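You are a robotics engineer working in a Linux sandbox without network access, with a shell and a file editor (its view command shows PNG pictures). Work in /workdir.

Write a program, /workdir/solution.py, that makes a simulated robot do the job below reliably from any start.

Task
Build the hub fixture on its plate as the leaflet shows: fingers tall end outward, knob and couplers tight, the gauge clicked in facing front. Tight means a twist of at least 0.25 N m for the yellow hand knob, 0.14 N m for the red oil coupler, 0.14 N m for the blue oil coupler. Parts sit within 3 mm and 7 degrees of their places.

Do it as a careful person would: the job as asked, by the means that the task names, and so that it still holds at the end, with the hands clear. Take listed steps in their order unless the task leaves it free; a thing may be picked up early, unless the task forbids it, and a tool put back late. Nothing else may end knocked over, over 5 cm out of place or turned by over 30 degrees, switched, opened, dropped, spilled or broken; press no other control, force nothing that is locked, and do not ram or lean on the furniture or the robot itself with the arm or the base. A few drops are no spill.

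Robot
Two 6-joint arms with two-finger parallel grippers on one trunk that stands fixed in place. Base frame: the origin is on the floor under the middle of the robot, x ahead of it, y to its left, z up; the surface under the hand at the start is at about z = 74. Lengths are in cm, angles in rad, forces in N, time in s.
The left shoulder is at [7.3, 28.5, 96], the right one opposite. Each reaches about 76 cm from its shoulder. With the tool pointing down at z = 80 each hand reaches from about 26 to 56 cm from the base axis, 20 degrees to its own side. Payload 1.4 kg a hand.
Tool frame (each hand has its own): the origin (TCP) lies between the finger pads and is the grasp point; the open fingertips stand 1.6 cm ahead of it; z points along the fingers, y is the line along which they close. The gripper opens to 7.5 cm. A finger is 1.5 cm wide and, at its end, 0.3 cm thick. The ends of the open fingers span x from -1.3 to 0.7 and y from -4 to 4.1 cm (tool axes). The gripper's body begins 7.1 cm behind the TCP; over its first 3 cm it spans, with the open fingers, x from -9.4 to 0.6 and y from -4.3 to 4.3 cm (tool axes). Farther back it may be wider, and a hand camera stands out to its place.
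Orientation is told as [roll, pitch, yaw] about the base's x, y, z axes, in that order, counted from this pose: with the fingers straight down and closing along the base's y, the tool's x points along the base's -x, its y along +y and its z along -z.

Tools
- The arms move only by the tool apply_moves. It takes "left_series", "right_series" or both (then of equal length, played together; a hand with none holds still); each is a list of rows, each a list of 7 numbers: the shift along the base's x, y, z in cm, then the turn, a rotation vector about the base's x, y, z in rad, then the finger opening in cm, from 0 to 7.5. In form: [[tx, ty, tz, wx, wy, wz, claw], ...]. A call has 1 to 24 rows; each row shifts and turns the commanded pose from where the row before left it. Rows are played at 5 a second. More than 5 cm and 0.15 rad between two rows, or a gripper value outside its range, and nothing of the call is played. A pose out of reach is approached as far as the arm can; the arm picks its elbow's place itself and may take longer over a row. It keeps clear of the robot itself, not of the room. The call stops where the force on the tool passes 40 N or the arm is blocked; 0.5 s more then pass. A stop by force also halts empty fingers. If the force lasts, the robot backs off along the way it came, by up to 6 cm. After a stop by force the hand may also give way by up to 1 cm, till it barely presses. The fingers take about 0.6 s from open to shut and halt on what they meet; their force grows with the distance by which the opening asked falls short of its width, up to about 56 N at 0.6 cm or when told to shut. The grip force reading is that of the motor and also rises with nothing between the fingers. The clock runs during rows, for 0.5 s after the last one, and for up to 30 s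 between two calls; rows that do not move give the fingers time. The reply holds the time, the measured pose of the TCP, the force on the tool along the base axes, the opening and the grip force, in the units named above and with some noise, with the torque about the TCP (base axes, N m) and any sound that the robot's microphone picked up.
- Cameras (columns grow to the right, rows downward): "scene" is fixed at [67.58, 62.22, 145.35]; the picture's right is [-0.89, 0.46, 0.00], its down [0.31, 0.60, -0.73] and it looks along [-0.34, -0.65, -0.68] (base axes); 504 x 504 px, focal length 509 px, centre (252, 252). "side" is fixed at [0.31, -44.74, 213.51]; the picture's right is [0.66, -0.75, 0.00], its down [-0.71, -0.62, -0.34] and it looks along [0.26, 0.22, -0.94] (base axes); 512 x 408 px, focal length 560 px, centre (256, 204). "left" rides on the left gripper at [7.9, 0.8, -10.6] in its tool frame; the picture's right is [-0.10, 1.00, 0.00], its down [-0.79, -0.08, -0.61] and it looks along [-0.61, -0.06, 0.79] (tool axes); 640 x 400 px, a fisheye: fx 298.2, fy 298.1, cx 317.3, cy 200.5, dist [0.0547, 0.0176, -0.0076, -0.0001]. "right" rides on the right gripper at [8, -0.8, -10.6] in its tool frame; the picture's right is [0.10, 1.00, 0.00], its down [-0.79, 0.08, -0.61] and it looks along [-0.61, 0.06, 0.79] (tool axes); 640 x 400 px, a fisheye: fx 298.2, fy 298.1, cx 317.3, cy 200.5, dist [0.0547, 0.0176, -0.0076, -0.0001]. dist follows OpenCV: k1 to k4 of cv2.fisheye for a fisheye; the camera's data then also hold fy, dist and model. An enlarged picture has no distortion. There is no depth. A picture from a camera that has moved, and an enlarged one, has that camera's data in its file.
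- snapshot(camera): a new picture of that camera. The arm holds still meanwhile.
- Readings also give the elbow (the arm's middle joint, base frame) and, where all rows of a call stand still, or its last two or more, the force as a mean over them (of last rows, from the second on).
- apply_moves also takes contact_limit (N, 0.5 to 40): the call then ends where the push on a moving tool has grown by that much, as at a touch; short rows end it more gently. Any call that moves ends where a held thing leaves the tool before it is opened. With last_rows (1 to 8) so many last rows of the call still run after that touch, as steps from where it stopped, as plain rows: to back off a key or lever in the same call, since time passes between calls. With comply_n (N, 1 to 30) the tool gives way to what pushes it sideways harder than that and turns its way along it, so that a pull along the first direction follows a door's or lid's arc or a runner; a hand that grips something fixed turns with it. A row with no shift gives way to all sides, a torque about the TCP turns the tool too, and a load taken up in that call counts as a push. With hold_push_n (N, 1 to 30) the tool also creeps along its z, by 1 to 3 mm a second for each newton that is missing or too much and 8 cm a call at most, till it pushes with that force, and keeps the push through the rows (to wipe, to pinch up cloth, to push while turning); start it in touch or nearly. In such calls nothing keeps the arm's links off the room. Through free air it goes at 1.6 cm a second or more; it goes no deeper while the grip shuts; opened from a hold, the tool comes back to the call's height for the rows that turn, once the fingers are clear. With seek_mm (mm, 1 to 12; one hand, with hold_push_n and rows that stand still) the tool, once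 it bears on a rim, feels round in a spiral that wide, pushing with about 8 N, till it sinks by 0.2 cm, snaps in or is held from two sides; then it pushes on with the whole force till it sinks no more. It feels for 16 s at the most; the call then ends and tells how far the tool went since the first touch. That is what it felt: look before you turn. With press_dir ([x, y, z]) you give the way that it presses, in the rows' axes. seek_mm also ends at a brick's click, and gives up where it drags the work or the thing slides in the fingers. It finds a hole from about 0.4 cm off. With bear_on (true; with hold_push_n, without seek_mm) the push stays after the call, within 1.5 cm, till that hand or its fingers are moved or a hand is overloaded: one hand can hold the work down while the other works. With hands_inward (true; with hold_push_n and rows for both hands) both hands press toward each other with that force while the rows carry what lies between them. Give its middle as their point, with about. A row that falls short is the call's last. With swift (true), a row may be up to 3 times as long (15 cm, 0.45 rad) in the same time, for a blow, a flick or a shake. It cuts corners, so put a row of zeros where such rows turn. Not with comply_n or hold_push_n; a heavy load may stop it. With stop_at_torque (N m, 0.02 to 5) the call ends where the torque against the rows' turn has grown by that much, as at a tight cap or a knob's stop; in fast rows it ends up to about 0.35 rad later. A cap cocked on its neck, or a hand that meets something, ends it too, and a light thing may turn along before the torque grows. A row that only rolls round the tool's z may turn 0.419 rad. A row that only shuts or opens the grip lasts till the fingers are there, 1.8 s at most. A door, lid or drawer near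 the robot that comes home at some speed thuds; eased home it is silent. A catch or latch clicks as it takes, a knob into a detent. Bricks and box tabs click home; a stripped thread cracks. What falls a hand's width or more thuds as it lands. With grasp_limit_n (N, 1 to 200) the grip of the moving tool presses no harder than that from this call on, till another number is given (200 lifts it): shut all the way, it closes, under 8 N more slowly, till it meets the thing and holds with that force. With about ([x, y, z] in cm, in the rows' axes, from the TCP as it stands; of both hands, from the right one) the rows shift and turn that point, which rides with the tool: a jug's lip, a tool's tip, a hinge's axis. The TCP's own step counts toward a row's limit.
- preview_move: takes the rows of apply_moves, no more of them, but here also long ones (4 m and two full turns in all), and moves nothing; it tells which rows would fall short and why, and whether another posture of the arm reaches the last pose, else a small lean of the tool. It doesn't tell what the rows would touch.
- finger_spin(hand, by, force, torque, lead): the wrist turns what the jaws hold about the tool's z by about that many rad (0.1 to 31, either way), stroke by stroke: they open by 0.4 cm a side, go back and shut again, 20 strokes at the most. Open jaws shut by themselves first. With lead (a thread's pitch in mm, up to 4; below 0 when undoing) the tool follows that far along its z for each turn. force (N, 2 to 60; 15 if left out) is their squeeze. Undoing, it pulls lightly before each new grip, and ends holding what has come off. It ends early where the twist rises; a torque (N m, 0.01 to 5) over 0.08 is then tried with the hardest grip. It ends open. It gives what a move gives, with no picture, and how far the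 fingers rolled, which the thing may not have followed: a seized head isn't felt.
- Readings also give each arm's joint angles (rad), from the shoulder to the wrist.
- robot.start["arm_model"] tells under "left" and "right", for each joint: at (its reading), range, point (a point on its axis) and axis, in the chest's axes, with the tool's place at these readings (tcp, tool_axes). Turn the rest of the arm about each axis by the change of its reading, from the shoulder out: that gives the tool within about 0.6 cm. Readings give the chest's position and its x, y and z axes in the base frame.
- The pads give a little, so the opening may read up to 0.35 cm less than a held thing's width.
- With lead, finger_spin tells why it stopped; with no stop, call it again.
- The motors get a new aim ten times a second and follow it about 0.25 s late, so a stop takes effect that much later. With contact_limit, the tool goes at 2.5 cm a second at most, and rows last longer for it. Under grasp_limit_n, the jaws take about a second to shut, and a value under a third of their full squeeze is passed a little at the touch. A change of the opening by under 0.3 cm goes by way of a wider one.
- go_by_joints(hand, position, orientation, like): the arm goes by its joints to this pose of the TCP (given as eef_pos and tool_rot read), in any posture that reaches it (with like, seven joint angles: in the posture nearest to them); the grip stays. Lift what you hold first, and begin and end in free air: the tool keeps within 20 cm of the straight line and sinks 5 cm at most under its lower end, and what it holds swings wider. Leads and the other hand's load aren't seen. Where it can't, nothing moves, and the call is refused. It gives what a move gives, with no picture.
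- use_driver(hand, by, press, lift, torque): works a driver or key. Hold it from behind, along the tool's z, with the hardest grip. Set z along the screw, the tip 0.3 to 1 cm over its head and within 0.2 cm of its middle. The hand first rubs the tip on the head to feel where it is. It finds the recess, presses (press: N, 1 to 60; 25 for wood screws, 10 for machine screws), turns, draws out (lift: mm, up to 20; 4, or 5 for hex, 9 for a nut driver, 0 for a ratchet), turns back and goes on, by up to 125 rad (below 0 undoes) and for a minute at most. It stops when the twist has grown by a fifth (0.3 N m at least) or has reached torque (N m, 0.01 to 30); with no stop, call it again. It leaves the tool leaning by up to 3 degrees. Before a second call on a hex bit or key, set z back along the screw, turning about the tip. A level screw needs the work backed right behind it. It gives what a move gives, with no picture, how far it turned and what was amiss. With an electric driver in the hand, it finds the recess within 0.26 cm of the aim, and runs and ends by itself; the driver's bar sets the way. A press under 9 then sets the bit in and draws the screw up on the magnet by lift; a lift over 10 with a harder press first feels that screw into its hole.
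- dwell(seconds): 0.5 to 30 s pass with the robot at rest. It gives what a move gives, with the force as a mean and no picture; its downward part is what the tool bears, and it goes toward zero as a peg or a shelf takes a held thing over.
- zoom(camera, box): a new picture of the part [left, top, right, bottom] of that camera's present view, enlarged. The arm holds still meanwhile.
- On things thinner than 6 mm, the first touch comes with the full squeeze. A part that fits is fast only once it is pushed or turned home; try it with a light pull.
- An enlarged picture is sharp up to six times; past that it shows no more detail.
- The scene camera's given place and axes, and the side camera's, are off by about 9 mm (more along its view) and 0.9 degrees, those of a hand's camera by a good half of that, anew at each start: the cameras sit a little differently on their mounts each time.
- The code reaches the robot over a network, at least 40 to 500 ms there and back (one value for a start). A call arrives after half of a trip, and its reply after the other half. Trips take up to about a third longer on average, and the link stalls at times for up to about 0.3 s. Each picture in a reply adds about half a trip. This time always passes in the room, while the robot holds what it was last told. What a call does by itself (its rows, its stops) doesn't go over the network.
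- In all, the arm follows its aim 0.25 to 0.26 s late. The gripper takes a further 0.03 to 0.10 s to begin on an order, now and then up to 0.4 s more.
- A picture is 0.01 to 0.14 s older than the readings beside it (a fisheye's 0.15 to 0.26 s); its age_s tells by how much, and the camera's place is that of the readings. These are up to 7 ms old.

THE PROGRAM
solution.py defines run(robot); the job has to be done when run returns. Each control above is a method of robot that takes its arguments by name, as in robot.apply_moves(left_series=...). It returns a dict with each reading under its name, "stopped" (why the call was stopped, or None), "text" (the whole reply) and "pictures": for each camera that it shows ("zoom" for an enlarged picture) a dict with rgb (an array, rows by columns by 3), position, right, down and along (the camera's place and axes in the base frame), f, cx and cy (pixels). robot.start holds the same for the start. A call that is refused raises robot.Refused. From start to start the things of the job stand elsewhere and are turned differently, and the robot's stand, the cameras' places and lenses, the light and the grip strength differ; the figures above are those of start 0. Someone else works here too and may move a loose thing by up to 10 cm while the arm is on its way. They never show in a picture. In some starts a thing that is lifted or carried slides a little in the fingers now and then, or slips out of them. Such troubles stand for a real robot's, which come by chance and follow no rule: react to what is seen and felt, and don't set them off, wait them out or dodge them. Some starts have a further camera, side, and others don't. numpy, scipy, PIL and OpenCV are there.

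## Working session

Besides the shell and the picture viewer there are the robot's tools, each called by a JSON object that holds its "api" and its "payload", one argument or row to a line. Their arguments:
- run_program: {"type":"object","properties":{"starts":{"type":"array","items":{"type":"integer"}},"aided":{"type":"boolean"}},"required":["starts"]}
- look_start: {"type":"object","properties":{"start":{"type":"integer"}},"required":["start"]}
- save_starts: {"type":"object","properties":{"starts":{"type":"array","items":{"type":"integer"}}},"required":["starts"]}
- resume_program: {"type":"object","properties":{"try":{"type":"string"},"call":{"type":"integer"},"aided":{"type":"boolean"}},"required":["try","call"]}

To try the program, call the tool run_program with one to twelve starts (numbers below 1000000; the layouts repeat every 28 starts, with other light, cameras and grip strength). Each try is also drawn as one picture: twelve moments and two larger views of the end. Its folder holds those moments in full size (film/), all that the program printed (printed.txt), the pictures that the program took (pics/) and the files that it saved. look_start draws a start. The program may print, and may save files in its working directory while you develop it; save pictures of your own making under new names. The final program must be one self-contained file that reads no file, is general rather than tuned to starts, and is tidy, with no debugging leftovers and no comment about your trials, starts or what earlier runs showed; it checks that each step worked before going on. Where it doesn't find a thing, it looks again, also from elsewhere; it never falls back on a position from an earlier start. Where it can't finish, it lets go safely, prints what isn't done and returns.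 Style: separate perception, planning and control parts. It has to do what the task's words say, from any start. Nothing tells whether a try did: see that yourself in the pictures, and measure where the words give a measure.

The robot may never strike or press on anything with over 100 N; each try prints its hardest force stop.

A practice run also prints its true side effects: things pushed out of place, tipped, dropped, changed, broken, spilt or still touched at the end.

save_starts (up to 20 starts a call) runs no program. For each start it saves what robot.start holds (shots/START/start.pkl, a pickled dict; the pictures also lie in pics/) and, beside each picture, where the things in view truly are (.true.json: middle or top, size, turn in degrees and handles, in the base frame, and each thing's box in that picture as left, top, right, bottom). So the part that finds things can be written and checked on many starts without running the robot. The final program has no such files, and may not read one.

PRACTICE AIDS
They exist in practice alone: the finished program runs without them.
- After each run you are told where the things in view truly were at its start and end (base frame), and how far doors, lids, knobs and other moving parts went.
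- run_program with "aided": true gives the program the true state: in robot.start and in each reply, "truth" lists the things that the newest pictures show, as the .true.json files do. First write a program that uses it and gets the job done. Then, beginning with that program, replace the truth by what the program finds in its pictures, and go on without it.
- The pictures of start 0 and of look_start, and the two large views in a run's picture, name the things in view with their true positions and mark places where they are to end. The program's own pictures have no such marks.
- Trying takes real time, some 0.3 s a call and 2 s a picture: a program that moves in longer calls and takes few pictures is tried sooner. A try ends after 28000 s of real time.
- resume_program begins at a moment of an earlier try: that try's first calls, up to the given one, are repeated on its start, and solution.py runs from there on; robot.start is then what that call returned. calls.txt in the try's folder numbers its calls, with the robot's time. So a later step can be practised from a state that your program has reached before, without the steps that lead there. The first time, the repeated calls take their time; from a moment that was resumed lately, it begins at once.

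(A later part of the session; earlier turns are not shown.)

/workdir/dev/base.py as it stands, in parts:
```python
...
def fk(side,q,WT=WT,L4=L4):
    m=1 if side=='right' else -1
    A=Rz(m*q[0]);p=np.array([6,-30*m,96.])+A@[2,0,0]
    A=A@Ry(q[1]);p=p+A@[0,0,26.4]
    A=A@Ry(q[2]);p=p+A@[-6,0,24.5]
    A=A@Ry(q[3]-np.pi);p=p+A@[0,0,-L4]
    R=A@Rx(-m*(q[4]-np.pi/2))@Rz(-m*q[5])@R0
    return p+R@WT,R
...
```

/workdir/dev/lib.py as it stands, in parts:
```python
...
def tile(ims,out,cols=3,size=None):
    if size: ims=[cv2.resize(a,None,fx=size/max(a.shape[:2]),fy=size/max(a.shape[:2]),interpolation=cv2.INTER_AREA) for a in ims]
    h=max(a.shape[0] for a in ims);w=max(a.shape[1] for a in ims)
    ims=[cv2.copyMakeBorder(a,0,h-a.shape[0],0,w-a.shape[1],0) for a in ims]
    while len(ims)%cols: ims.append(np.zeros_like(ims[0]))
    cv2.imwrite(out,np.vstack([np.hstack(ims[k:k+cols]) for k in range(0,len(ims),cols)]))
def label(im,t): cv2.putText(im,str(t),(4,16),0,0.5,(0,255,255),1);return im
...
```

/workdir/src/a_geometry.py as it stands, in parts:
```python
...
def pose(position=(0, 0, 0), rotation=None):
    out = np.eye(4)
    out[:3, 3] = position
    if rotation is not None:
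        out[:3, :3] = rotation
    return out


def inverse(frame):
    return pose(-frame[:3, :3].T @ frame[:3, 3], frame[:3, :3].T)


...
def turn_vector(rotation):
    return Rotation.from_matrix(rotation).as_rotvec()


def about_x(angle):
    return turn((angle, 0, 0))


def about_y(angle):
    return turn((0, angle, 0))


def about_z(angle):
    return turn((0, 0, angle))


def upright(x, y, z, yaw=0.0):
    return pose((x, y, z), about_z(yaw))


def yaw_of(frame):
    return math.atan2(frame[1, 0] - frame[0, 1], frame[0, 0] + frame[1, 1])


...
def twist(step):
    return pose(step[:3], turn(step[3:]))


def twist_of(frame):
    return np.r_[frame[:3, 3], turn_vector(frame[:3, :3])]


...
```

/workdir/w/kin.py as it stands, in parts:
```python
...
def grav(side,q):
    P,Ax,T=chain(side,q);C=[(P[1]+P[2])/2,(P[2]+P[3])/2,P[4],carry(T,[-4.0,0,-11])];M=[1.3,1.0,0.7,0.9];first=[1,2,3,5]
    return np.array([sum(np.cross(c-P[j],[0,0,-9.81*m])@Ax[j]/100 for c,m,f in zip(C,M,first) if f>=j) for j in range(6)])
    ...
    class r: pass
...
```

```bash
cd /workdir; cat w/kin.py w/fing.py; cat dev/e1.py dev/e2.py; ls runs/004_start0/pics | head -80
```

```text
exec(open('dev/multi.py').read())
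import sys;sys.path.insert(0,'dev');import base as B
from scipy.optimize import least_squares
cal=pickle.load(open('w/cal.pkl','rb'))
def chain(side,q):
    m=1 if side=='right' else -1;P=[];Ax=[]
    p=np.array([6,-30*m,91.9]);P.append(p);Ax.append(np.array([0,0,m]))
    A=B.Rz(m*q[0]);p=np.array([6,-30*m,96.])+A@[2,0,0];P.append(p);Ax.append(A[:,1])
    A=A@B.Ry(q[1]);p=p+A@[0,0,26.4];P.append(p);Ax.append(A[:,1])
    A=A@B.Ry(q[2]);p=p+A@[-6,0,24.5];P.append(p);Ax.append(A[:,1])
    A=A@B.Ry(q[3]-np.pi);p=p+A@[0,0,-7.42];P.append(p);Ax.append(-m*A[:,0])
    A=A@B.Rx(-m*(q[4]-np.pi/2));P.append(p);Ax.append(-m*A[:,2]);R=A@B.Rz(-m*q[5])@R0
    return np.array(P),np.array(Ax),pose(p+R@B.WT,R)
def grav(side,q):
    P,Ax,T=chain(side,q);C=[(P[1]+P[2])/2,(P[2]+P[3])/2,P[4],carry(T,[-4.0,0,-11])];M=[1.3,1.0,0.7,0.9];first=[1,2,3,5]
    return np.array([sum(np.cross(c-P[j],[0,0,-9.81*m])@Ax[j]/100 for c,m,f in zip(C,M,first) if f>=j) for j in range(6)])
def run(st,terms,show=False):
    P0,res=cal[st];mount={k:np.mean([inverse(r['tool'])@r['given'] for r in res if r['side']==k],0) for k in('left','right')}
    for k in mount: mount[k][:3,:3]=Rotation.from_matrix(mount[k][:3,:3]).as_matrix()
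    for r in res:
        T=r['given']@inverse(mount[r['side']]);r['q']=B.ik(r['side'],T[:3,3],T[:3,:3])[0];r['g']=grav(r['side'],r['q'])
        P,Ax,T=chain(r['side'],r['q']);F=np.array(r['l'][r['side']+'_ft_force']);M=np.array(r['l'][r['side']+'_wrist_torque'])
        r['tau']=np.array([(np.cross(T[:3,3]-P[j],F)/100+M)@Ax[j] for j in range(6)])
        r['W']=np.linalg.cholesky(np.linalg.inv(np.linalg.inv(r['info'])+np.diag([0.03]*3+[0.0012]*3)**2)).T
    sig=dict(off=[.1]*6,cam=[.6]*3+[.012]*3,grav=[.03]*6,sgn=[.03]*6,fr=[.03]*6,base=[1]*3+[.03]*3,gain=[.03]*6,tool=[1,1,1,.1,.1,.1],sin=[.03]*6,cos=[.03]*6)
    S=np.concatenate([sig[t] for t in terms]);n=len(S)
    def f(x,raw=False):
        Pl=upright(x[0],x[1],75.6,x[2]);out=[];R=[]
        for r in res:
            y=dict(zip(terms,x[3+n*(r['side']=='left'):][:n].reshape(-1,6)));z=np.zeros(6);g=lambda t:y.get(t,z)
            q=r['q']+g('off')+g('grav')*r['g']+g('sgn')*np.tanh(r['g']/0.05)+g('fr')*r['tau']+g('gain')*(r['q']-[0.5,0.4,1.5,1,1.57,0])+g('sin')*np.sin(r['q'])+g('cos')*np.cos(r['q'])
            o=pose((6,-30 if r['side']=='right' else 30,92))
            Tc=o@twist(g('base'))@inverse(o)@chain(r['side'],q)[2]@twist(g('tool'))@mount[r['side']]@twist(g('cam'))
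            e=twist_of(inverse(r['local'])@inverse(Tc)@Pl);out.append(r['W']@e)
            Tm=Pl@inverse(r['local']);R.append(np.r_[(Tm@inverse(mount[r['side']]))[:3,3]-(Tc@inverse(mount[r['side']]))[:3,3],turn_vector(Tm[:3,:3]@Tc[:3,:3].T)/DEG])
        return np.array(R) if raw else np.concatenate(out+[x[3:]/np.r_[S,S]])
    x=np.r_[P0[:2,3],yaw_of(P0),np.zeros(2*n)];N=len(res)
    for it in range(7):
        e=f(x)
        if it in(0,2): J=np.stack([(f(x+1e-5*d)-e)/1e-5 for d in np.eye(len(x))],1)
        c=(e[:6*N].reshape(-1,6)**2).sum(1);w=np.r_[np.repeat(1/(1+c/(max(12,2*np.median(c)))),6),np.ones(2*n)]
        x=x-np.linalg.solve(J.T@(J*w[:,None]),J.T@(w*e))
    class r: pass
    r.x=x;r.cost=np.median(c)*10;R=f(x,True)
    print(st,terms,'cost',round(r.cost),'mad',1.48*np.median(np.abs(R),0),r.x[:3])
    if show:
        for s,y in zip('RL',r.x[3:].reshape(2,-1,6)):
            for t,v in zip(terms,y): print('   ',s,t,v)
    return R
if __name__=='__main__':
  for st in (0,4):
    for terms in (['off','cam'],['off','cam','grav'],['off','cam','sgn'],['off','cam','base'],['off','cam','gain'],['off','cam','fr']): run(st,terms)
    run(st,['off','cam','grav','sgn','base','gain'],True)
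exec(open('dev/multi.py').read())
from scipy.optimize import least_squares
log=pickle.load(open('runs/007_start0/log.pkl','rb'))[:8];gaps=[7.52,7.52,4,4,1.2,1.2,0,0]
log2=pickle.load(open('runs/004_start0/log.pkl','rb'))
MO={'left':pose((7.93,0.78,-10.45),np.array([[-0.0975,0.9952,0],[-0.786,-0.077,-0.6134],[-0.6103,-0.06,0.7899]]).T),'right':pose((7.98,-0.78,-10.68),np.array([[0.0975,0.9952,0],[-0.786,0.077,-0.6134],[-0.6103,0.06,0.7899]]).T)}
for k in MO: MO[k][:3,:3]=Rotation.from_matrix(MO[k][:3,:3]).as_matrix()
V=[]
for (k,l,p),g in zip(log,gaps):
    v=View(p);v.side=k;v.gap=g;V.append(v)
    if k=='left': print(l['left_finger_gap'],end=' ')
k,l,p=[x for x in log2 if x[2]['f']>1200][0];v=View(p);v.side=k;v.gap=l['right_finger_gap'];V.append(v)
v=V[3];v.frame=MO['right']@pose((0.15,0.05,-0.7));pts={}
for n,a,b in (('A',(320,42),(612,66)),('B',(255,150),(672,182)),('C',(40,352),(870,413)),('D',(336,43),(597,66)),('E',(335,115),(582,160)),('F',(288,498),(579,515))):
    uv=np.array([a,b])/1.5+[0,160]
    r=least_squares(lambda x:(v.project(np.array([[x[0],-2-x[1],x[2]],[x[0],2+x[1],x[2]]]))-uv).ravel(),[0,0,0]);print(n,r.x,r.fun);pts[n]=r.x
def outline(P,gap):
    s=Shape(0.15)
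    for m in (1,-1):
        Q=[np.array([x,m*(y+gap/2),z]) for x,y,z in P]
        for a,b,n in ((0,1,16),(1,2,20),(3,4,10),(4,5,20),(0,3,3)):
            if gap<0.5 and a>2: continue
            t=np.linspace(0.12,0.88,n)[:,None] if n>3 else np.array([[.3],[.5],[.7]]);s.points=np.vstack([s.points,Q[a]+t*(Q[b]-Q[a])]);s.tangents=np.vstack([s.tangents,np.tile(unit(Q[b]-Q[a]),(n,1))])
    return s
P0=np.array([pts[n] for n in 'ABCDEF']);x=np.r_[P0.ravel(),0.1,-0.07,0,0,0,0,0.15,0.05,-0.7,0,0,0];x0=x.copy();sg=np.r_[[0.6]*18,[.5]*3,[.01]*3,[.01]*3,[.01]*3]
cam=lambda x,k:MO[k]@twist(x[18:24] if k=='left' else x[24:30])
for reach in (24,24,12,8,8,4,4,3,3):
    M=[]
    for v in V:
        s=outline(x[:18].reshape(6,3),v.gap);v.frame=cam(x,v.side);p,px,nr,seen=seen_edges(v,s,inverse(v.frame));off,st=v.crossings(px,nr,reach);vote=st*np.exp(-.5*(off/(.6*reach))**2);b=vote.argmax(1)[:,None]
        M.append((seen,px+nr*np.take_along_axis(off,b,1),nr,np.take_along_axis(st,b,1)[:,0]>0.15))
    def f(x):
        o=[]
        for v,(seen,q,nr,ok) in zip(V,M): o.append((((v.pixels(carry(inverse(cam(x,v.side)),outline(x[:18].reshape(6,3),v.gap).points[seen]))-q)*nr).sum(1))[ok])
        return np.concatenate(o+[(x-x0)/sg])
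    for it in range(3):
        e=f(x);J=np.stack([(f(x+1e-4*d)-e)/1e-4 for d in np.eye(30)],1);w=1/(1+(e/(reach/5))**2);w[-30:]=1;x=x-np.linalg.solve(J.T@(J*w[:,None]),J.T@(w*e))
print(x[:18].reshape(6,3),x[18:24],x[24:],np.median(np.abs(e[:-30])))
ims=[]
for v in (V[0],V[3],V[8]): v.frame=cam(x,v.side);ims.append(overlay(v,[(outline(x[:18].reshape(6,3),v.gap),pose())]))
tile(ims,'w/a.png',3)
P=x[:18].reshape(6,3);R=[]
for i in range(28):
    s=pickle.load(open(f'shots/{i}/start.pkl','rb'))
    for k in('left','right'):
        v=View(s['pictures'][k]);v.frame=MO[k];f=fit_shape(v,outline(P,s[k+'_finger_gap']),pose(),[1,1,1,.002,.002,.002],(24,16,8,4,3))
        R.append(np.r_[twist_of(inverse(MO[k])@inverse(f.frame)@MO[k])[:3],f.support])
R=np.array(R)
for a in (R[::2],R[1::2]): g=a[a[:,3]>0.7];print(len(g),g.mean(0),g.std(0),np.abs(g).max(0))
print(R[[0,1,4,5,8,9,24,25]])
def run(robot):
    t0=time.time()
    import os; print(os.getcwd(), os.listdir('.'), os.cpu_count())
    L=Hand(robot,'left');H=Hand(robot,'right')
    L.go([27,35,100],ori(0))
    log=[]
    def shot(h,boxes):
        r=robot.snapshot(camera=h.side)
        log.append((h.side,h.last,r['pictures'][h.side]))
        for b in boxes:
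            r=robot.zoom(camera=h.side,box=b);log.append((h.side,h.last,r['pictures']['zoom']))
        print('time',time.time()-t0)
    print(r if (r:=None) else '')
    B=[[200,20,440,260]]
    H.go([44,-12,90],ori(0));H.show();shot(H,B)
    print({k:v for k,v in robot.snapshot(camera='right').items() if k!='pictures'})
    H.go([48,-12,92],ori(0,0.5));H.show();shot(H,[[160,40,480,360]])
    H.go([44,-20,86],ori(-0.8));H.show();shot(H,B)
    H.go([26,-32,88],ori(-1.5));H.show();shot(H,B)
    H.go([38,-34,82],ori(0));H.show();shot(H,B)
    # small steps
    for ax in range(3):
        for d in [0.1]*5+[-0.1]*7:
            p=H.p.copy();p[ax]+=d;H.go(p);H.show(f'ax{ax}')
    print('time',time.time()-t0)
    H.go(H.p,claw=1.2,rest=4);H.show();shot(H,[[260,110,380,230]])
    H.go([30,-35,100],ori(0),7.5)
    L.go([48,8,88],ori(-0.5));L.go([48,5,84],ori(-0.5));L.show();shot(L,B)
    L.go([50,30,81],ori(0));L.show();shot(L,B)
    L.go([41,22,81],ori(0));L.show();shot(L,B)
    L.go([32,9,81],ori(-0.6));L.show();shot(L,B)
    L.go([25,-8,84],ori(-1.0));L.show();shot(L,B)
    pickle.dump(log,open('log.pkl','wb'))
def run(robot):
    t0=time.time();print('begin',t0)
    rng=np.random.default_rng(int(abs(robot.start['right_eef_pos'][1])*100))
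    L=Hand(robot,'left');H=Hand(robot,'right')
    body=[t for t in robot.start['truth'] if 'body' in t['name']][0]['centre']
    plate=np.array([body[0]-6,body[1]-19,75.])
    log=[]
    def shot(h,boxes):
        r=robot.snapshot(camera=h.side)
        log.append((h.side,h.last,r['pictures'][h.side],h.p,h.R))
        for b in boxes:
            r=robot.zoom(camera=h.side,box=b);log.append((h.side,h.last,r['pictures']['zoom'],h.p,h.R))
    L.go([28,40,96],ori(0))
    for h in (H,L):
        n=0
        while n<22:
            p=np.array([rng.uniform(25,plate[0]+10),plate[1]+rng.uniform(-28,28),rng.uniform(88,97)])
            R=ori(rng.uniform(-2.5,2.5),rng.uniform(-0.6,0.3),rng.uniform(-0.2,0.2))
            if abs(p[1]-(40 if h is H else -42))<30: continue
            if (p-R@[9,0,8])[0]>plate[0]+16 or (p+R@[9,0,-10])[0]>plate[0]+16: continue
            c=R.T@(plate-(p+R@[8,0,-10.6]));a=c@[-0.61,0,0.79];u=c[1]/a;v=c@[-0.79,0,-0.61]/a
            if not(a>0 and abs(u)<0.9 and -0.55<v<(-0.1 if abs(u)<0.6 else 0.3)): continue
            if ik(h.side,p,R)[1]<0.08 or not path_ok(h.side,h.p,h.R,p,R): continue
            h.go(p,R,rest=2);h.show();n+=1
            shot(h,[[120,0,520,400]] if n%4==0 else [])
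        if h is H:
            for p in ([30,-42,96],):
                h.go(h.p,ori(0.5));h.go(p,ori(0));h.show()
    pickle.dump(log,open('log.pkl','wb'));print('end',time.time(),time.time()-t0)
000_left.json
000_left.png
000_right.json
000_right.png
000_scene.json
000_scene.png
000_side.json
000_side.png
003_right.json
003_right.png
004_zoom.json
004_zoom.png
005_right.json
005_right.png
008_right.json
008_right.png
009_zoom.json
009_zoom.png
011_right.json
011_right.png
012_zoom.json
012_zoom.png
014_right.json
014_right.png
015_zoom.json
015_zoom.png
018_right.json
018_right.png
019_zoom.json
019_zoom.png
062_right.json
062_right.png
063_zoom.json
063_zoom.png
068_left.json
068_left.png
069_zoom.json
069_zoom.png
071_left.json
071_left.png
072_zoom.json
072_zoom.png
074_left.json
074_left.png
075_zoom.json
075_zoom.png
078_left.json
078_left.png
079_zoom.json
079_zoom.png
081_left.json
081_left.png
082_zoom.json
082_zoom.png
```

View /workdir/start0/pics/000_scene.png

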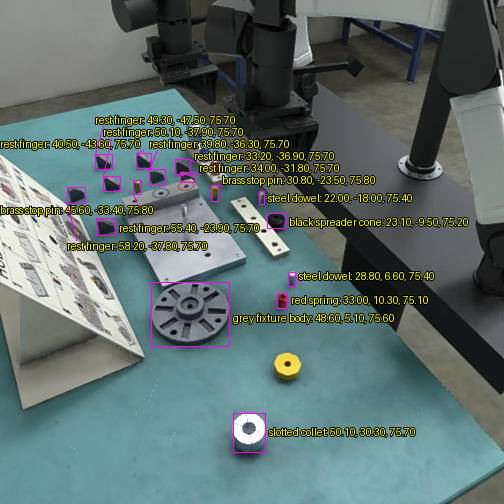

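View /workdir/w/lay.png

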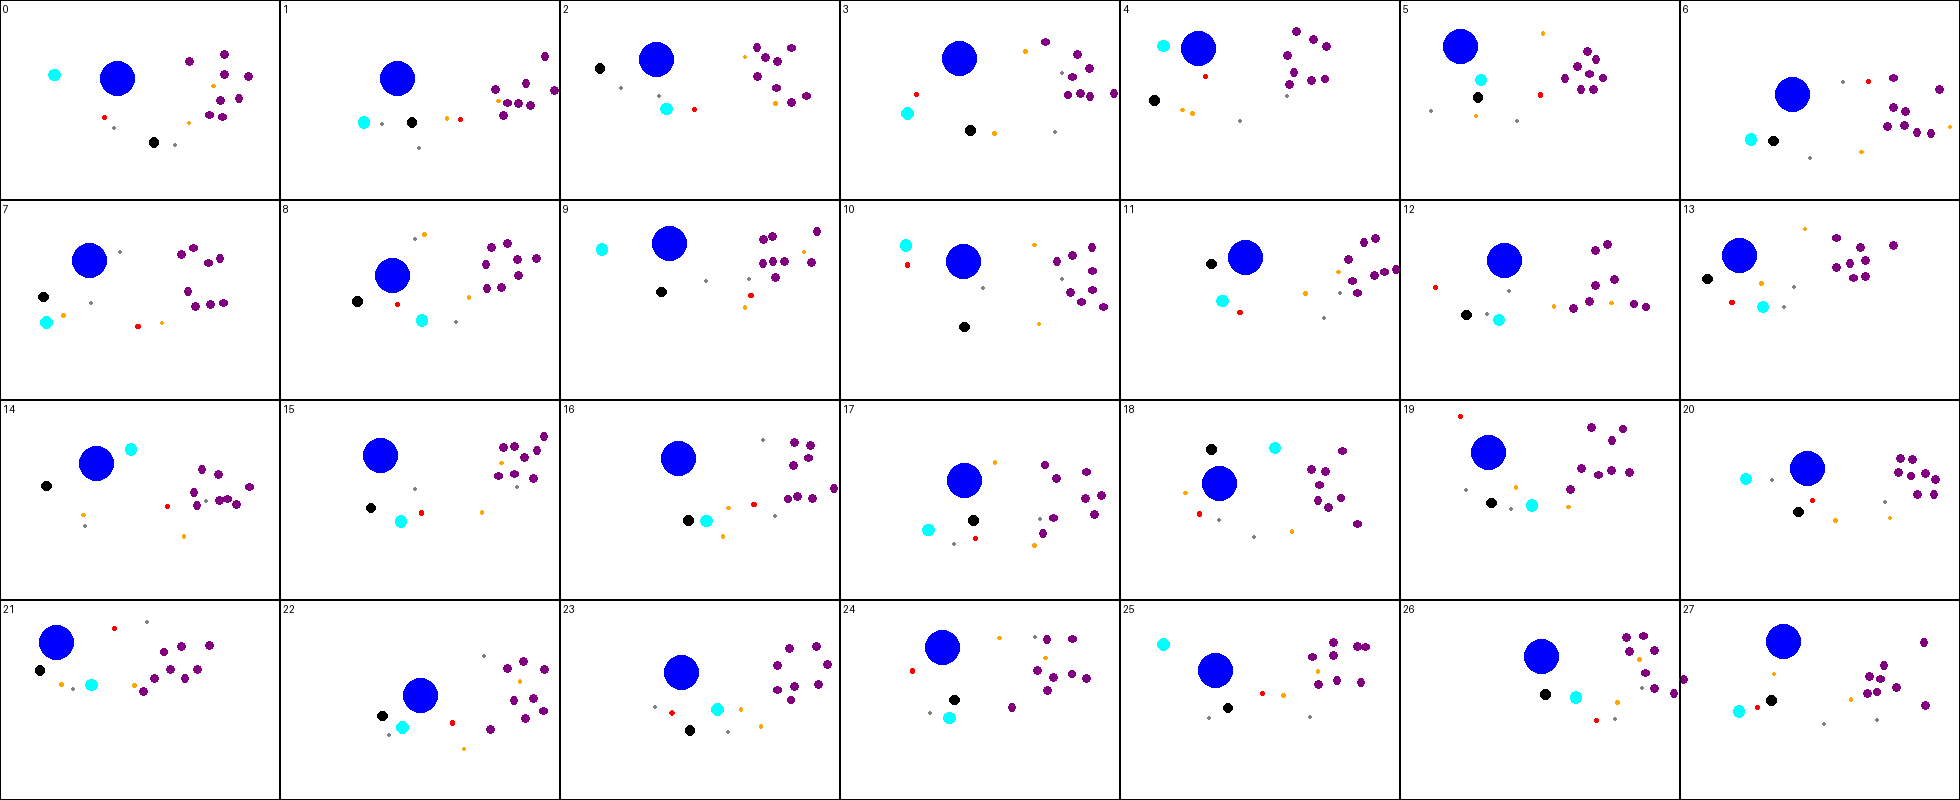

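```bash
cd /workdir; cat > w/t.py <<'E'
exec(open('dev/multi.py').read())
log=pickle.load(open('runs/004_start0/log.pkl','rb'))
ims=[label(p['rgb'][...,::-1].copy(),i) for i,(k,l,p) in enumerate(log) if 'dist' not in p]
print(len(ims))
tile(ims[:6],'w/a.png',3);tile(ims[6:],'w/b.png',3)
E
python w/t.py
```

```text
11
```

View /workdir/w/a.png

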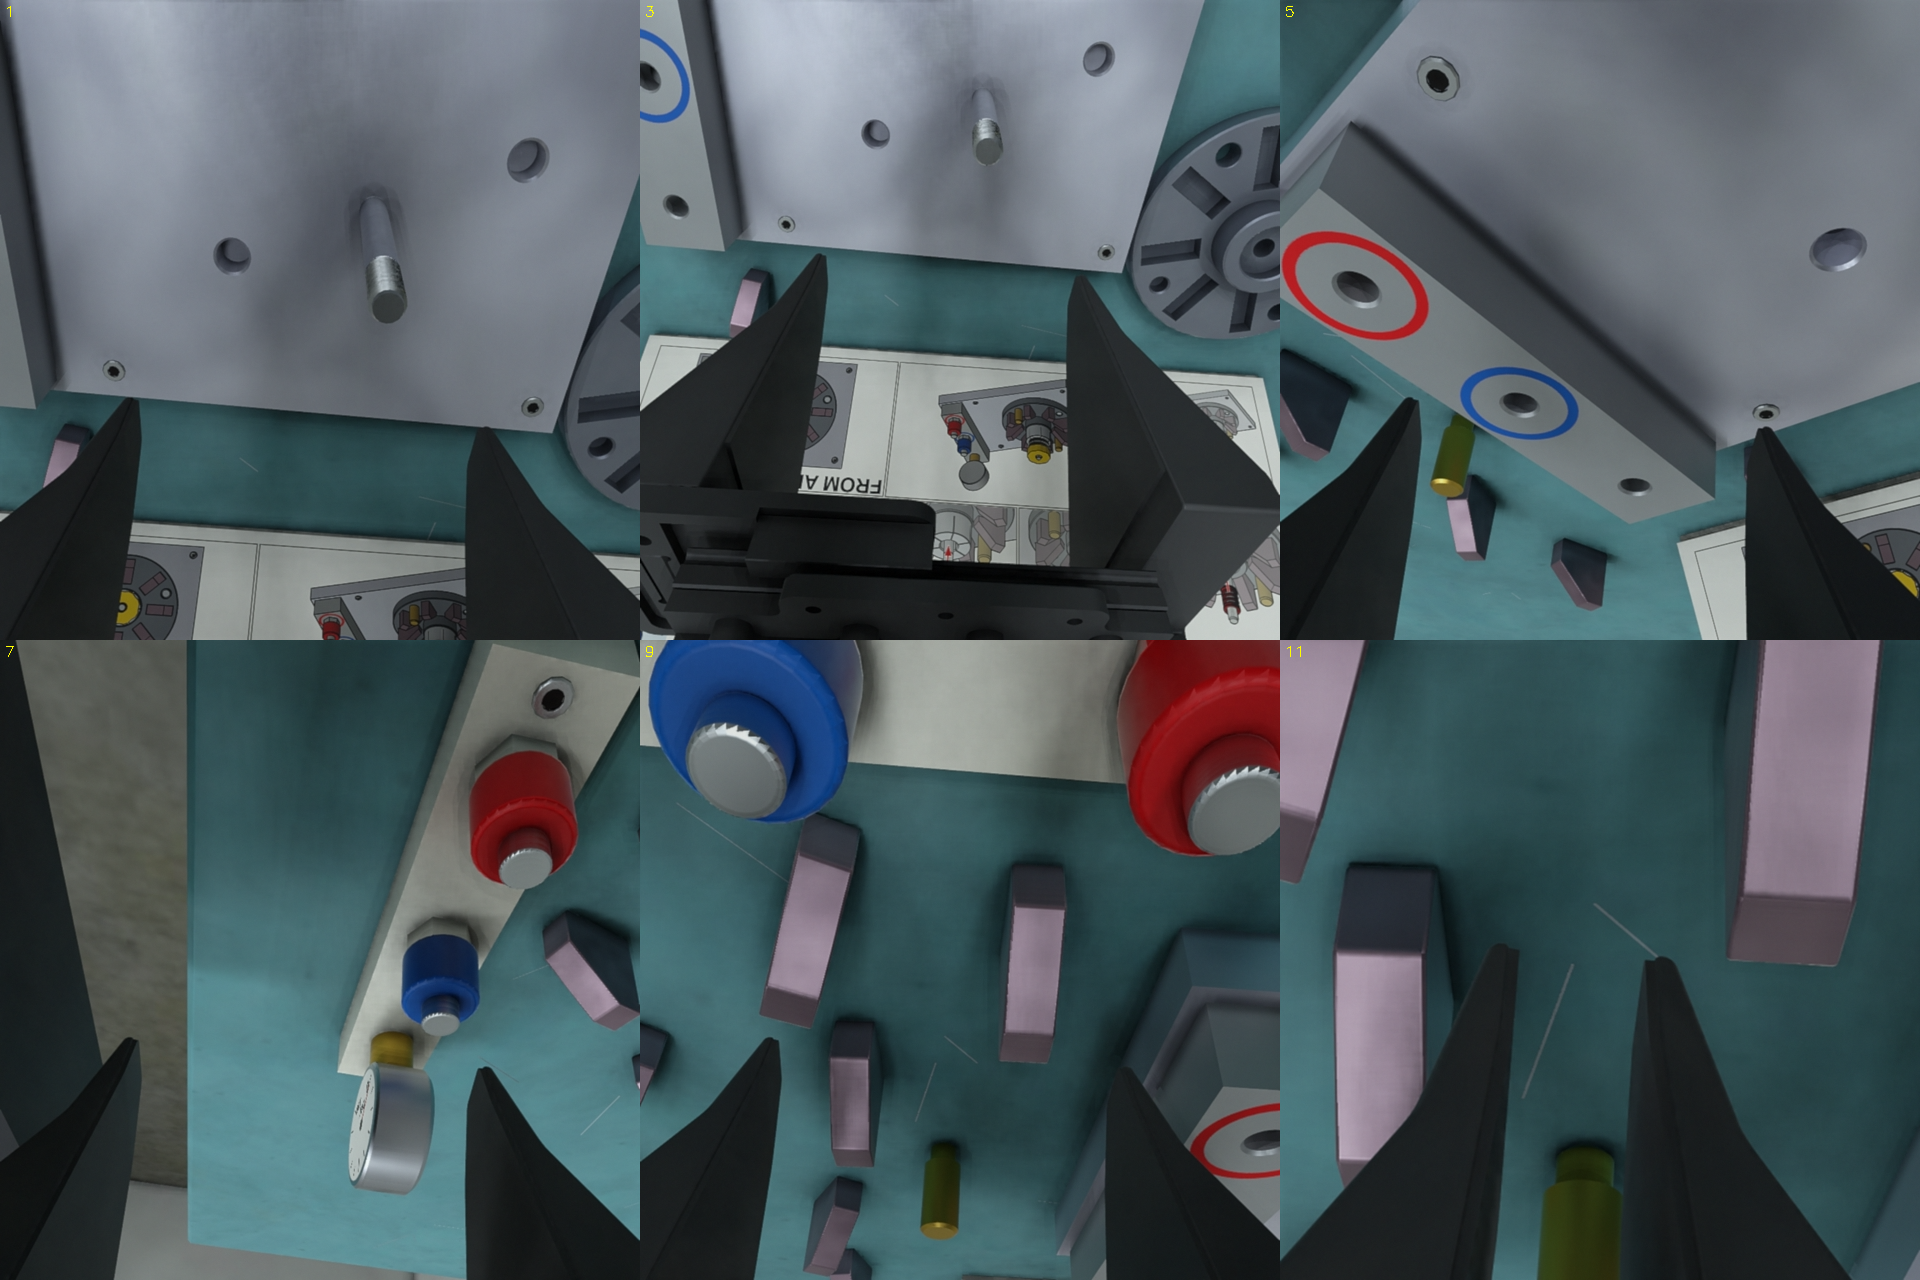

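View /workdir/w/b.png

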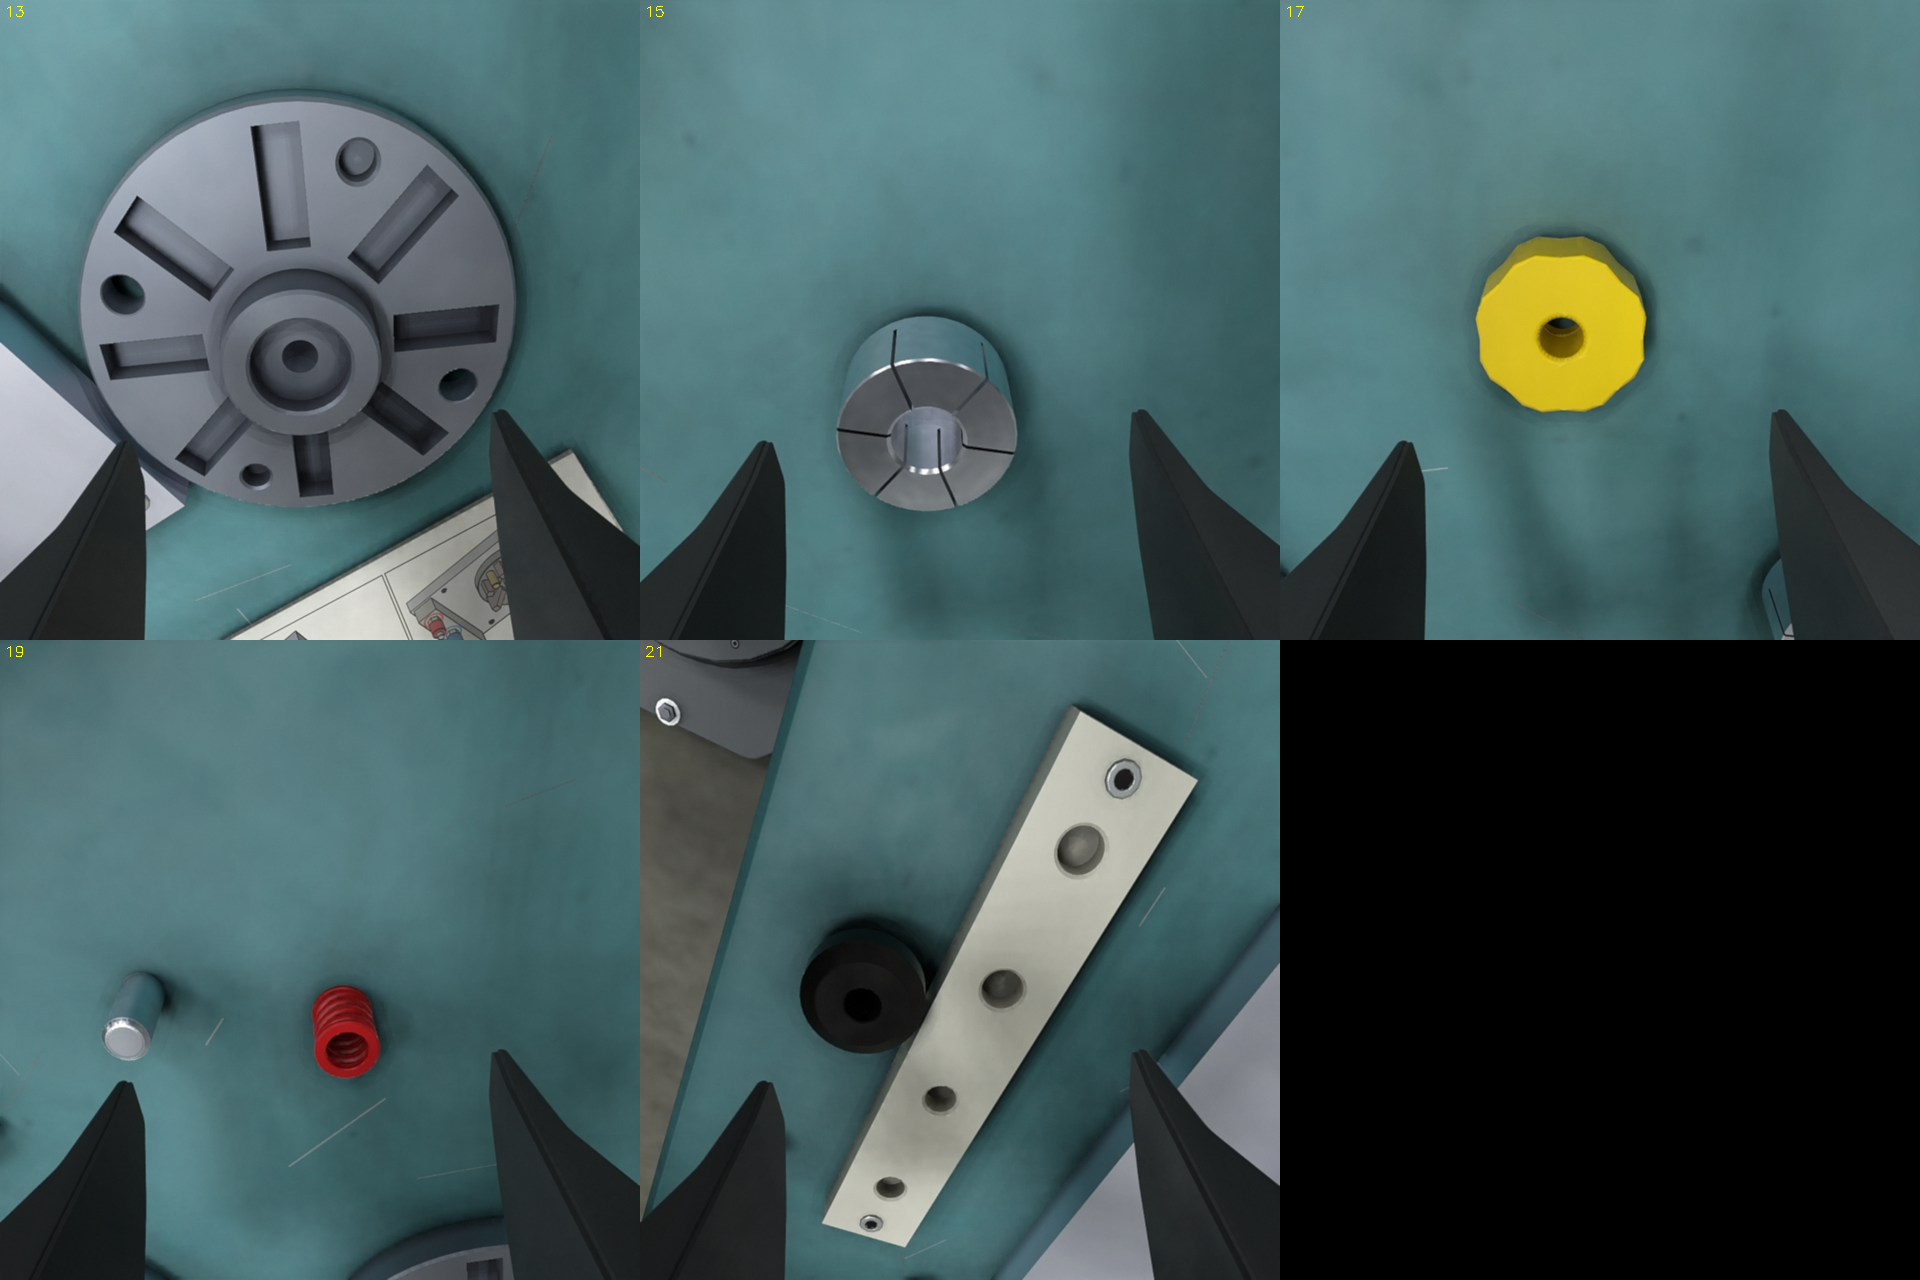

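```bash
cd /workdir; cat > src/c_linkage.py <<'E'
# =============================================================================
# The arm's linkage, and what its readings leave out
# =============================================================================

TOOL_DOWN = np.diag([-1.0, 1.0, -1.0])
UPPER_ARM, FOREARM, FOREARM_BEND = 26.4, math.hypot(24.5, 6), math.atan2(6, 24.5)
WRIST_LINK, WRIST_TO_TCP = 7.42, np.array([4.4, 0.0, 16.61])
JOINT_LOW = np.array([-2.0, -1.53, FOREARM_BEND + 0.25, -1.535, 0.04, -2.059])
JOINT_HIGH = np.array([2.2, 2.05, 2.9, 1.535, 3.10, 2.059])
JOINT_MIDDLE = np.array([0.5, 0.4, 1.5, 1.0, 1.57, 0.0])

OFFSETS, GAINS, PLAY, FOOT, MOUNT = slice(0, 6), slice(6, 12), slice(12, 15), slice(15, 21), slice(21, 27)
ERROR_SPREAD = np.r_[0.025, 0.015, 0.015, 0.06, 0.04, 0.05, [0.008] * 6, [0.003] * 3,
                     0.3, 0.3, 0.8, 0.007, 0.012, 0.001, 0.5, 0.5, 0.7, [0.008] * 3]
UNEXPLAINED = np.array([0.05] * 3 + [0.002] * 3)


class Linkage:
    """Maps joint readings to the pose that the robot tells, and to the pose that the tool truly has."""

    def __init__(self, side, told_mount):
        self.mirror = 1.0 if side == "right" else -1.0
        self.shoulder = np.array([6.0, -30.0 * self.mirror, 96.0])
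        self.told_mount = told_mount
        self.mount_information, self.mount_seen = np.zeros((6, 6)), np.zeros(6)
        self.adopt(np.zeros(len(ERROR_SPREAD)))

    def adopt(self, errors):
        self.errors = errors
        self.mount = self.told_mount @ twist(errors[MOUNT])
        self.foot = pose(self.shoulder) @ twist(errors[FOOT]) @ pose(-self.shoulder)
        self.unfoot = inverse(self.foot)

    def told_pose(self, joints):
        upper, fore, link = joints[1], joints[1] + joints[2] - FOREARM_BEND, joints[1:4].sum()
        out = 2 + UPPER_ARM * math.sin(upper) + FOREARM * math.sin(fore) + WRIST_LINK * math.sin(link)
        up = UPPER_ARM * math.cos(upper) + FOREARM * math.cos(fore) + WRIST_LINK * math.cos(link)
        heading = about_z(self.mirror * joints[0])
        rotation = (heading @ about_y(link - math.pi) @ about_x(self.mirror * (math.pi / 2 - joints[4]))
                    @ about_z(-self.mirror * joints[5]) @ TOOL_DOWN)
        return pose(self.shoulder + heading @ (out, 0, up) + rotation @ WRIST_TO_TCP, rotation)

    def told_joints(self, tool):
        """The joints for a told pose; an arm that is too short comes out stretched."""
        x, y, z = tool[:3, 3] - tool[:3, :3] @ WRIST_TO_TCP - self.shoulder
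        heading = math.atan2(y, x)
        wrist = about_z(-heading) @ tool[:3, :3] @ TOOL_DOWN
        pitch, roll = math.atan2(wrist[0, 2], wrist[2, 2]), math.asin(min(1, max(-1, -wrist[1, 2])))
        out, up = math.hypot(x, y) - 2 + WRIST_LINK * math.sin(pitch), z + WRIST_LINK * math.cos(pitch)
        fold = (out * out + up * up - UPPER_ARM ** 2 - FOREARM ** 2) / (2 * UPPER_ARM * FOREARM)
        fold = math.acos(min(1, max(-1, fold)))
        upper = math.atan2(out, up) - math.atan2(FOREARM * math.sin(fold), UPPER_ARM + FOREARM * math.cos(fold))
        elbow = fold + FOREARM_BEND
        return np.array([self.mirror * heading, upper, elbow, pitch + math.pi - upper - elbow,
                         math.pi / 2 - self.mirror * roll, -self.mirror * math.atan2(wrist[1, 0], wrist[1, 1])])

    def _slack(self, joints):
        """How far each joint truly stands from its reading; the wrist's play follows the hand's weight."""
        pitch, roll = joints[1:4].sum() - math.pi, joints[4] - math.pi / 2
        loads = np.array([math.sin(pitch), math.sin(roll) * math.cos(pitch),
                          0.3 * (math.sin(pitch) * math.sin(joints[5])
                                 - math.cos(pitch) * math.sin(roll) * math.cos(joints[5]))])
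        slack = self.errors[OFFSETS] + self.errors[GAINS] * (joints - JOINT_MIDDLE)
        slack[3:] += self.errors[PLAY] * np.tanh(loads / 0.05)
        return slack

    def tool(self, joints):
        return self.foot @ self.told_pose(joints + self._slack(joints))

    def camera(self, joints):
        return self.tool(joints) @ self.mount

    def joints(self, tool):
        """The readings at which the tool truly has this pose."""
        true = self.told_joints(self.unfoot @ tool)
        return true - self._slack(true - self._slack(true - self.errors[OFFSETS]))


def joint_margin(joints):
    return min((joints - JOINT_LOW).min(), (JOINT_HIGH - joints).min())


class Sighting:
    """The plate's pose in a hand camera's frame, with the joint readings at that moment."""

    def __init__(self, linkage, joints, local, information):
        self.linkage, self.joints, self.local = linkage, joints, local
        doubt = np.linalg.inv(information + 1e-3 * np.eye(6)) + np.diag(UNEXPLAINED ** 2)
        self.weight = np.linalg.cholesky(np.linalg.inv(doubt)).T

    def miss(self, plate):
        return self.weight @ twist_of(inverse(self.linkage.camera(self.joints) @ self.local) @ plate)


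def calibrate(linkages, sightings, plate, rounds=3):
    """Adjust the linkages' errors and the plate's place until all sightings agree; gives the plate."""
    size, nudge = len(ERROR_SPREAD), 1e-5
    for _ in range(rounds):
        normal, pull = 1e-3 * np.eye(len(linkages) * size + 3), np.zeros(len(linkages) * size + 3)
        for index, linkage in enumerate(linkages):
            own, errors = np.arange(index * size, (index + 1) * size), linkage.errors
            normal[own, own] += ERROR_SPREAD ** -2
            pull[own] -= errors / ERROR_SPREAD ** 2
            normal[np.ix_(own[MOUNT], own[MOUNT])] += linkage.mount_information
            pull[own[MOUNT]] += linkage.mount_information @ (linkage.mount_seen - errors[MOUNT])
            seen = [sighting for sighting in sightings if sighting.linkage is linkage]
            if not seen:
                continue
            misses = np.array([sighting.miss(plate) for sighting in seen])
            columns = []
            for step in nudge * np.eye(size + 3):
                linkage.adopt(errors + step[:size])
                moved = plate @ upright(step[-3], step[-2], 0, step[-1])
                columns.append((np.array([sighting.miss(moved) for sighting in seen]) - misses).ravel() / nudge)
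            linkage.adopt(errors)
            squares = (misses ** 2).sum(axis=1)
            weights = np.repeat(1 / (1 + squares / max(12, 2 * np.median(squares))), 6)
            slopes, used = np.array(columns), np.r_[own, -3, -2, -1]
            normal[np.ix_(used, used)] += (slopes * weights) @ slopes.T
            pull[used] -= (slopes * weights) @ misses.ravel()
        step = np.linalg.solve(normal, pull)
        for index, linkage in enumerate(linkages):
            linkage.adopt(linkage.errors + step[index * size:(index + 1) * size])
        plate = plate @ upright(step[-3], step[-2], 0, step[-1])
    return plate


E
cat > w/t.py <<'E'
exec(open('dev/multi.py').read())
sys.path.insert(0,'dev');import base as B
cal=pickle.load(open('w/cal.pkl','rb'))
rng=np.random.default_rng(0)
for side in ('left','right'):
    L=Linkage(side,pose());q=JOINT_MIDDLE+rng.normal(0,.3,6);T=L.told_pose(q);p,R=B.fk(side,q);print(abs(T-pose(p,R)).max(),abs(L.told_joints(T)-q).max())
import importlib.util
exec(open('w/kin.py').read().split('def run')[0].split("cal=pickle")[1].split('\n',1)[1])
for side in('left','right'):
  L=Linkage(side,pose());G=[]
  for i in range(200):
    q=JOINT_MIDDLE+rng.normal(0,[.3,.2,.3,.3,.2,1],6);L.errors[PLAY]=1;G.append(np.r_[L._slack(q)[3:],np.tanh(grav(side,q)[3:]/.05)])
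  G=np.array(G);print([np.corrcoef(G[:,i],G[:,3+i])[0,1] for i in range(3)])
for st in cal:
    P0,res=cal[st];mount={k:np.mean([inverse(r['tool'])@r['given'] for r in res if r['side']==k],0) for k in('left','right')}
    for k in mount: mount[k][:3,:3]=Rotation.from_matrix(mount[k][:3,:3]).as_matrix()
    for n in (4,6,8,12,100):
        Ls={k:Linkage(k,mount[k]) for k in mount}
        S=[Sighting(Ls[r['side']],Ls[r['side']].told_joints(r['given']@inverse(mount[r['side']])),r['local'],r['info']) for r in res]
        use=[s for k in Ls for s in [s for s in S if s.linkage is Ls[k]][:n]]
        t=time.time();P=calibrate(list(Ls.values()),use,upright(*P0[:2,3],75.6,yaw_of(P0)),6)
        R=[]
        for s in S:
            Tm=P@inverse(s.local)@inverse(s.linkage.mount);Tc=s.linkage.tool(s.joints);R.append(np.r_[Tm[:3,3]-Tc[:3,3],turn_vector(Tm[:3,:3]@Tc[:3,:3].T)/DEG])
        print(st,n,len(use),1.48*np.median(np.abs(R),0),P[:2,3],round(time.time()-t,1),[Ls[k].errors[PLAY] for k in Ls] if n==100 else '')
E
OMP_NUM_THREADS=1 python w/t.py
```

```text
2.842170943040401e-14 1.1102230246251565e-15
1.4210854715202004e-14 4.440892098500626e-16
[np.float64(-0.997244521271122), np.float64(-0.9511184798365172), np.float64(0.5143869634033253)]
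[np.float64(-0.9973566853863675), np.float64(-0.9369261756506734), np.float64(0.6072743253990277)]
0 4 8 [0.155 0.088 0.056 0.14  0.186 0.133] [ 41.563 -11.541] 0.8 
0 6 12 [0.12  0.095 0.072 0.121 0.152 0.148] [ 41.471 -11.61 ] 1.0 
0 8 16 [0.09  0.094 0.06  0.102 0.139 0.152] [ 41.607 -11.631] 0.8 
0 12 24 [0.091 0.086 0.053 0.106 0.145 0.128] [ 41.564 -11.624] 1.3 
0 100 52 [0.078 0.08  0.059 0.1   0.166 0.119] [ 41.571 -11.528] 3.8 [array([-0.002, -0.001,  0.001]), array([-0.003, -0.002, -0.   ])]
2 4 8 [0.118 0.139 0.071 0.16  0.192 0.146] [46.359 -6.072] 0.9 
2 6 12 [0.094 0.114 0.11  0.251 0.175 0.172] [46.493 -5.976] 1.2 
2 8 16 [0.082 0.065 0.065 0.106 0.167 0.155] [46.447 -5.987] 1.5 
2 12 24 [0.07  0.084 0.075 0.174 0.176 0.161] [46.387 -6.002] 2.0 
2 100 44 [0.059 0.085 0.039 0.099 0.155 0.168] [46.247 -6.049] 4.1 [array([-0.003, -0.004, -0.   ]), array([-0.003, -0.001,  0.001])]
4 4 8 [0.139 0.113 0.136 0.263 0.212 0.225] [53.244  4.056] 0.8 
4 6 12 [0.116 0.117 0.107 0.179 0.218 0.137] [52.903  4.061] 1.2 
4 8 16 [0.096 0.09  0.105 0.19  0.152 0.144] [52.792  4.226] 1.4 
4 12 24 [0.077 0.081 0.069 0.178 0.181 0.148] [52.767  4.363] 2.0 
4 100 52 [0.074 0.088 0.06  0.135 0.15  0.144] [52.801  4.411] 3.7 [array([-0.001,  0.   ,  0.001]), array([-0.002, -0.003,  0.001])]
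12 4 8 [0.16  0.146 0.097 0.134 0.199 0.225] [46.025 -6.862] 0.6 
12 6 12 [0.087 0.099 0.106 0.135 0.198 0.259] [45.833 -7.011] 0.8 
12 8 16 [0.08  0.108 0.087 0.163 0.187 0.19 ] [45.847 -7.044] 1.3 
12 12 24 [0.054 0.058 0.068 0.126 0.134 0.142] [45.839 -7.068] 1.5 
12 100 50 [0.057 0.046 0.059 0.107 0.105 0.146] [45.915 -7.076] 3.9 [array([-0.002, -0.001,  0.   ]), array([-0.003, -0.004,  0.001])]
```

```bash
cd /workdir; python - <<'E'
import re
s=open('src/c_linkage.py').read()
s=s.replace("slice(12, 15), slice(15, 21), slice(21, 27)","slice(12, 14), slice(14, 20), slice(20, 26)").replace("[0.003] * 3,","0.003, 0.003,")
a=s.index("        loads = np.array([math.sin(pitch)");b=s.index("        slack = self.errors[OFFSETS]")
s=s[:a]+"        loads = np.array([math.sin(pitch), math.sin(roll) * math.cos(pitch)])\n"+s[b:]
s=s.replace("slack[3:] +=","slack[3:5] +=")
open('src/c_linkage.py','w').write(s)
E
cat > dev/e5.py <<'E'
def read_tool(l,k): return pose(l[k+'_eef_pos'],Rotation.from_euler('xyz',l[k+'_tool_rot']).as_matrix()@TOOL_DOWN)
def run(robot):
    import pickle,time
    rng=np.random.default_rng(1);k='right';L=Linkage(k,pose());log=[]
    st=dict(cmd=L.told_joints(read_tool(robot.start,k)));st['q']=st['cmd'].copy()
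    def play(qs,tag):
        rows=[];T=L.told_pose(st['cmd'])
        for q in qs:
            U=L.told_pose(q);rows.append([*map(float,np.r_[U[:3,3]-T[:3,3],turn_vector(U[:3,:3]@T[:3,:3].T)]),7.5]);T=U
        t=time.time();r=robot.apply_moves(right_series=rows)
        st['cmd']=np.array(qs[-1]);st['q']=L.told_joints(read_tool(r,k));log.append((tag,np.array(qs),st['q'],r['t'],time.time()-t,r[k+'_ft_force'],r[k+'_wrist_torque'],r['stopped']))
    def ramp(q,n,rest=0): return [st['cmd']+(q-st['cmd'])*(i+1)/n for i in range(n)]+[q]*rest
    band=np.array([4,17,10,4,4,7])*1e-3
    for name,T in (('far',pose((50,-30,90),about_y(0.0)@TOOL_DOWN)),('near',pose((32,-35,91),about_z(1.2)@TOOL_DOWN)),('tilt',pose((54,-45,90),about_y(-0.45)@about_z(-0.3)@TOOL_DOWN))):
        q0=L.told_joints(T);print(name,q0.round(2));play(ramp(q0,20,1),name+' go')
        for n,rest in ((1,0),(1,2),(4,0),(4,2),(10,2)):
            for s in (1,-1):
                play(ramp(q0+s*(band+0.008),n,rest),f'{name} step {n} {rest} {s}')
        for i in range(3): play([st['cmd']]*3,name+' wait')
        play([q0]*2,name+' centre')
        for i in range(2): play([st['cmd']]*3,name+' wait')
        for a in (0.6,0.8,1.0,1.1,1.2,1.3,1.4,1.6,1.8,2.0,2.2): play(ramp(q0+a*band,1,1),f'{name} up {a}')
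        for rep in range(2):
          for s in (1,-1):
            play(ramp(q0+s*(band+0.008),3,2),f'{name} step {s}')
            play([q0+band*a*(-1)**i for i,a in enumerate(np.linspace(2.2,0.8,10+6*rep))]+[q0],name+' dither')
    pickle.dump(log,open('log.pkl','wb'))
    q0=None
E
cat > dev/mk.sh <<'E'
#!/bin/bash
cd /workdir; cat src/*.py "$@" > solution.py; python -m py_compile solution.py && wc -l solution.py
E
chmod +x dev/mk.sh; dev/mk.sh dev/e5.py
```

```text
487 solution.py
```

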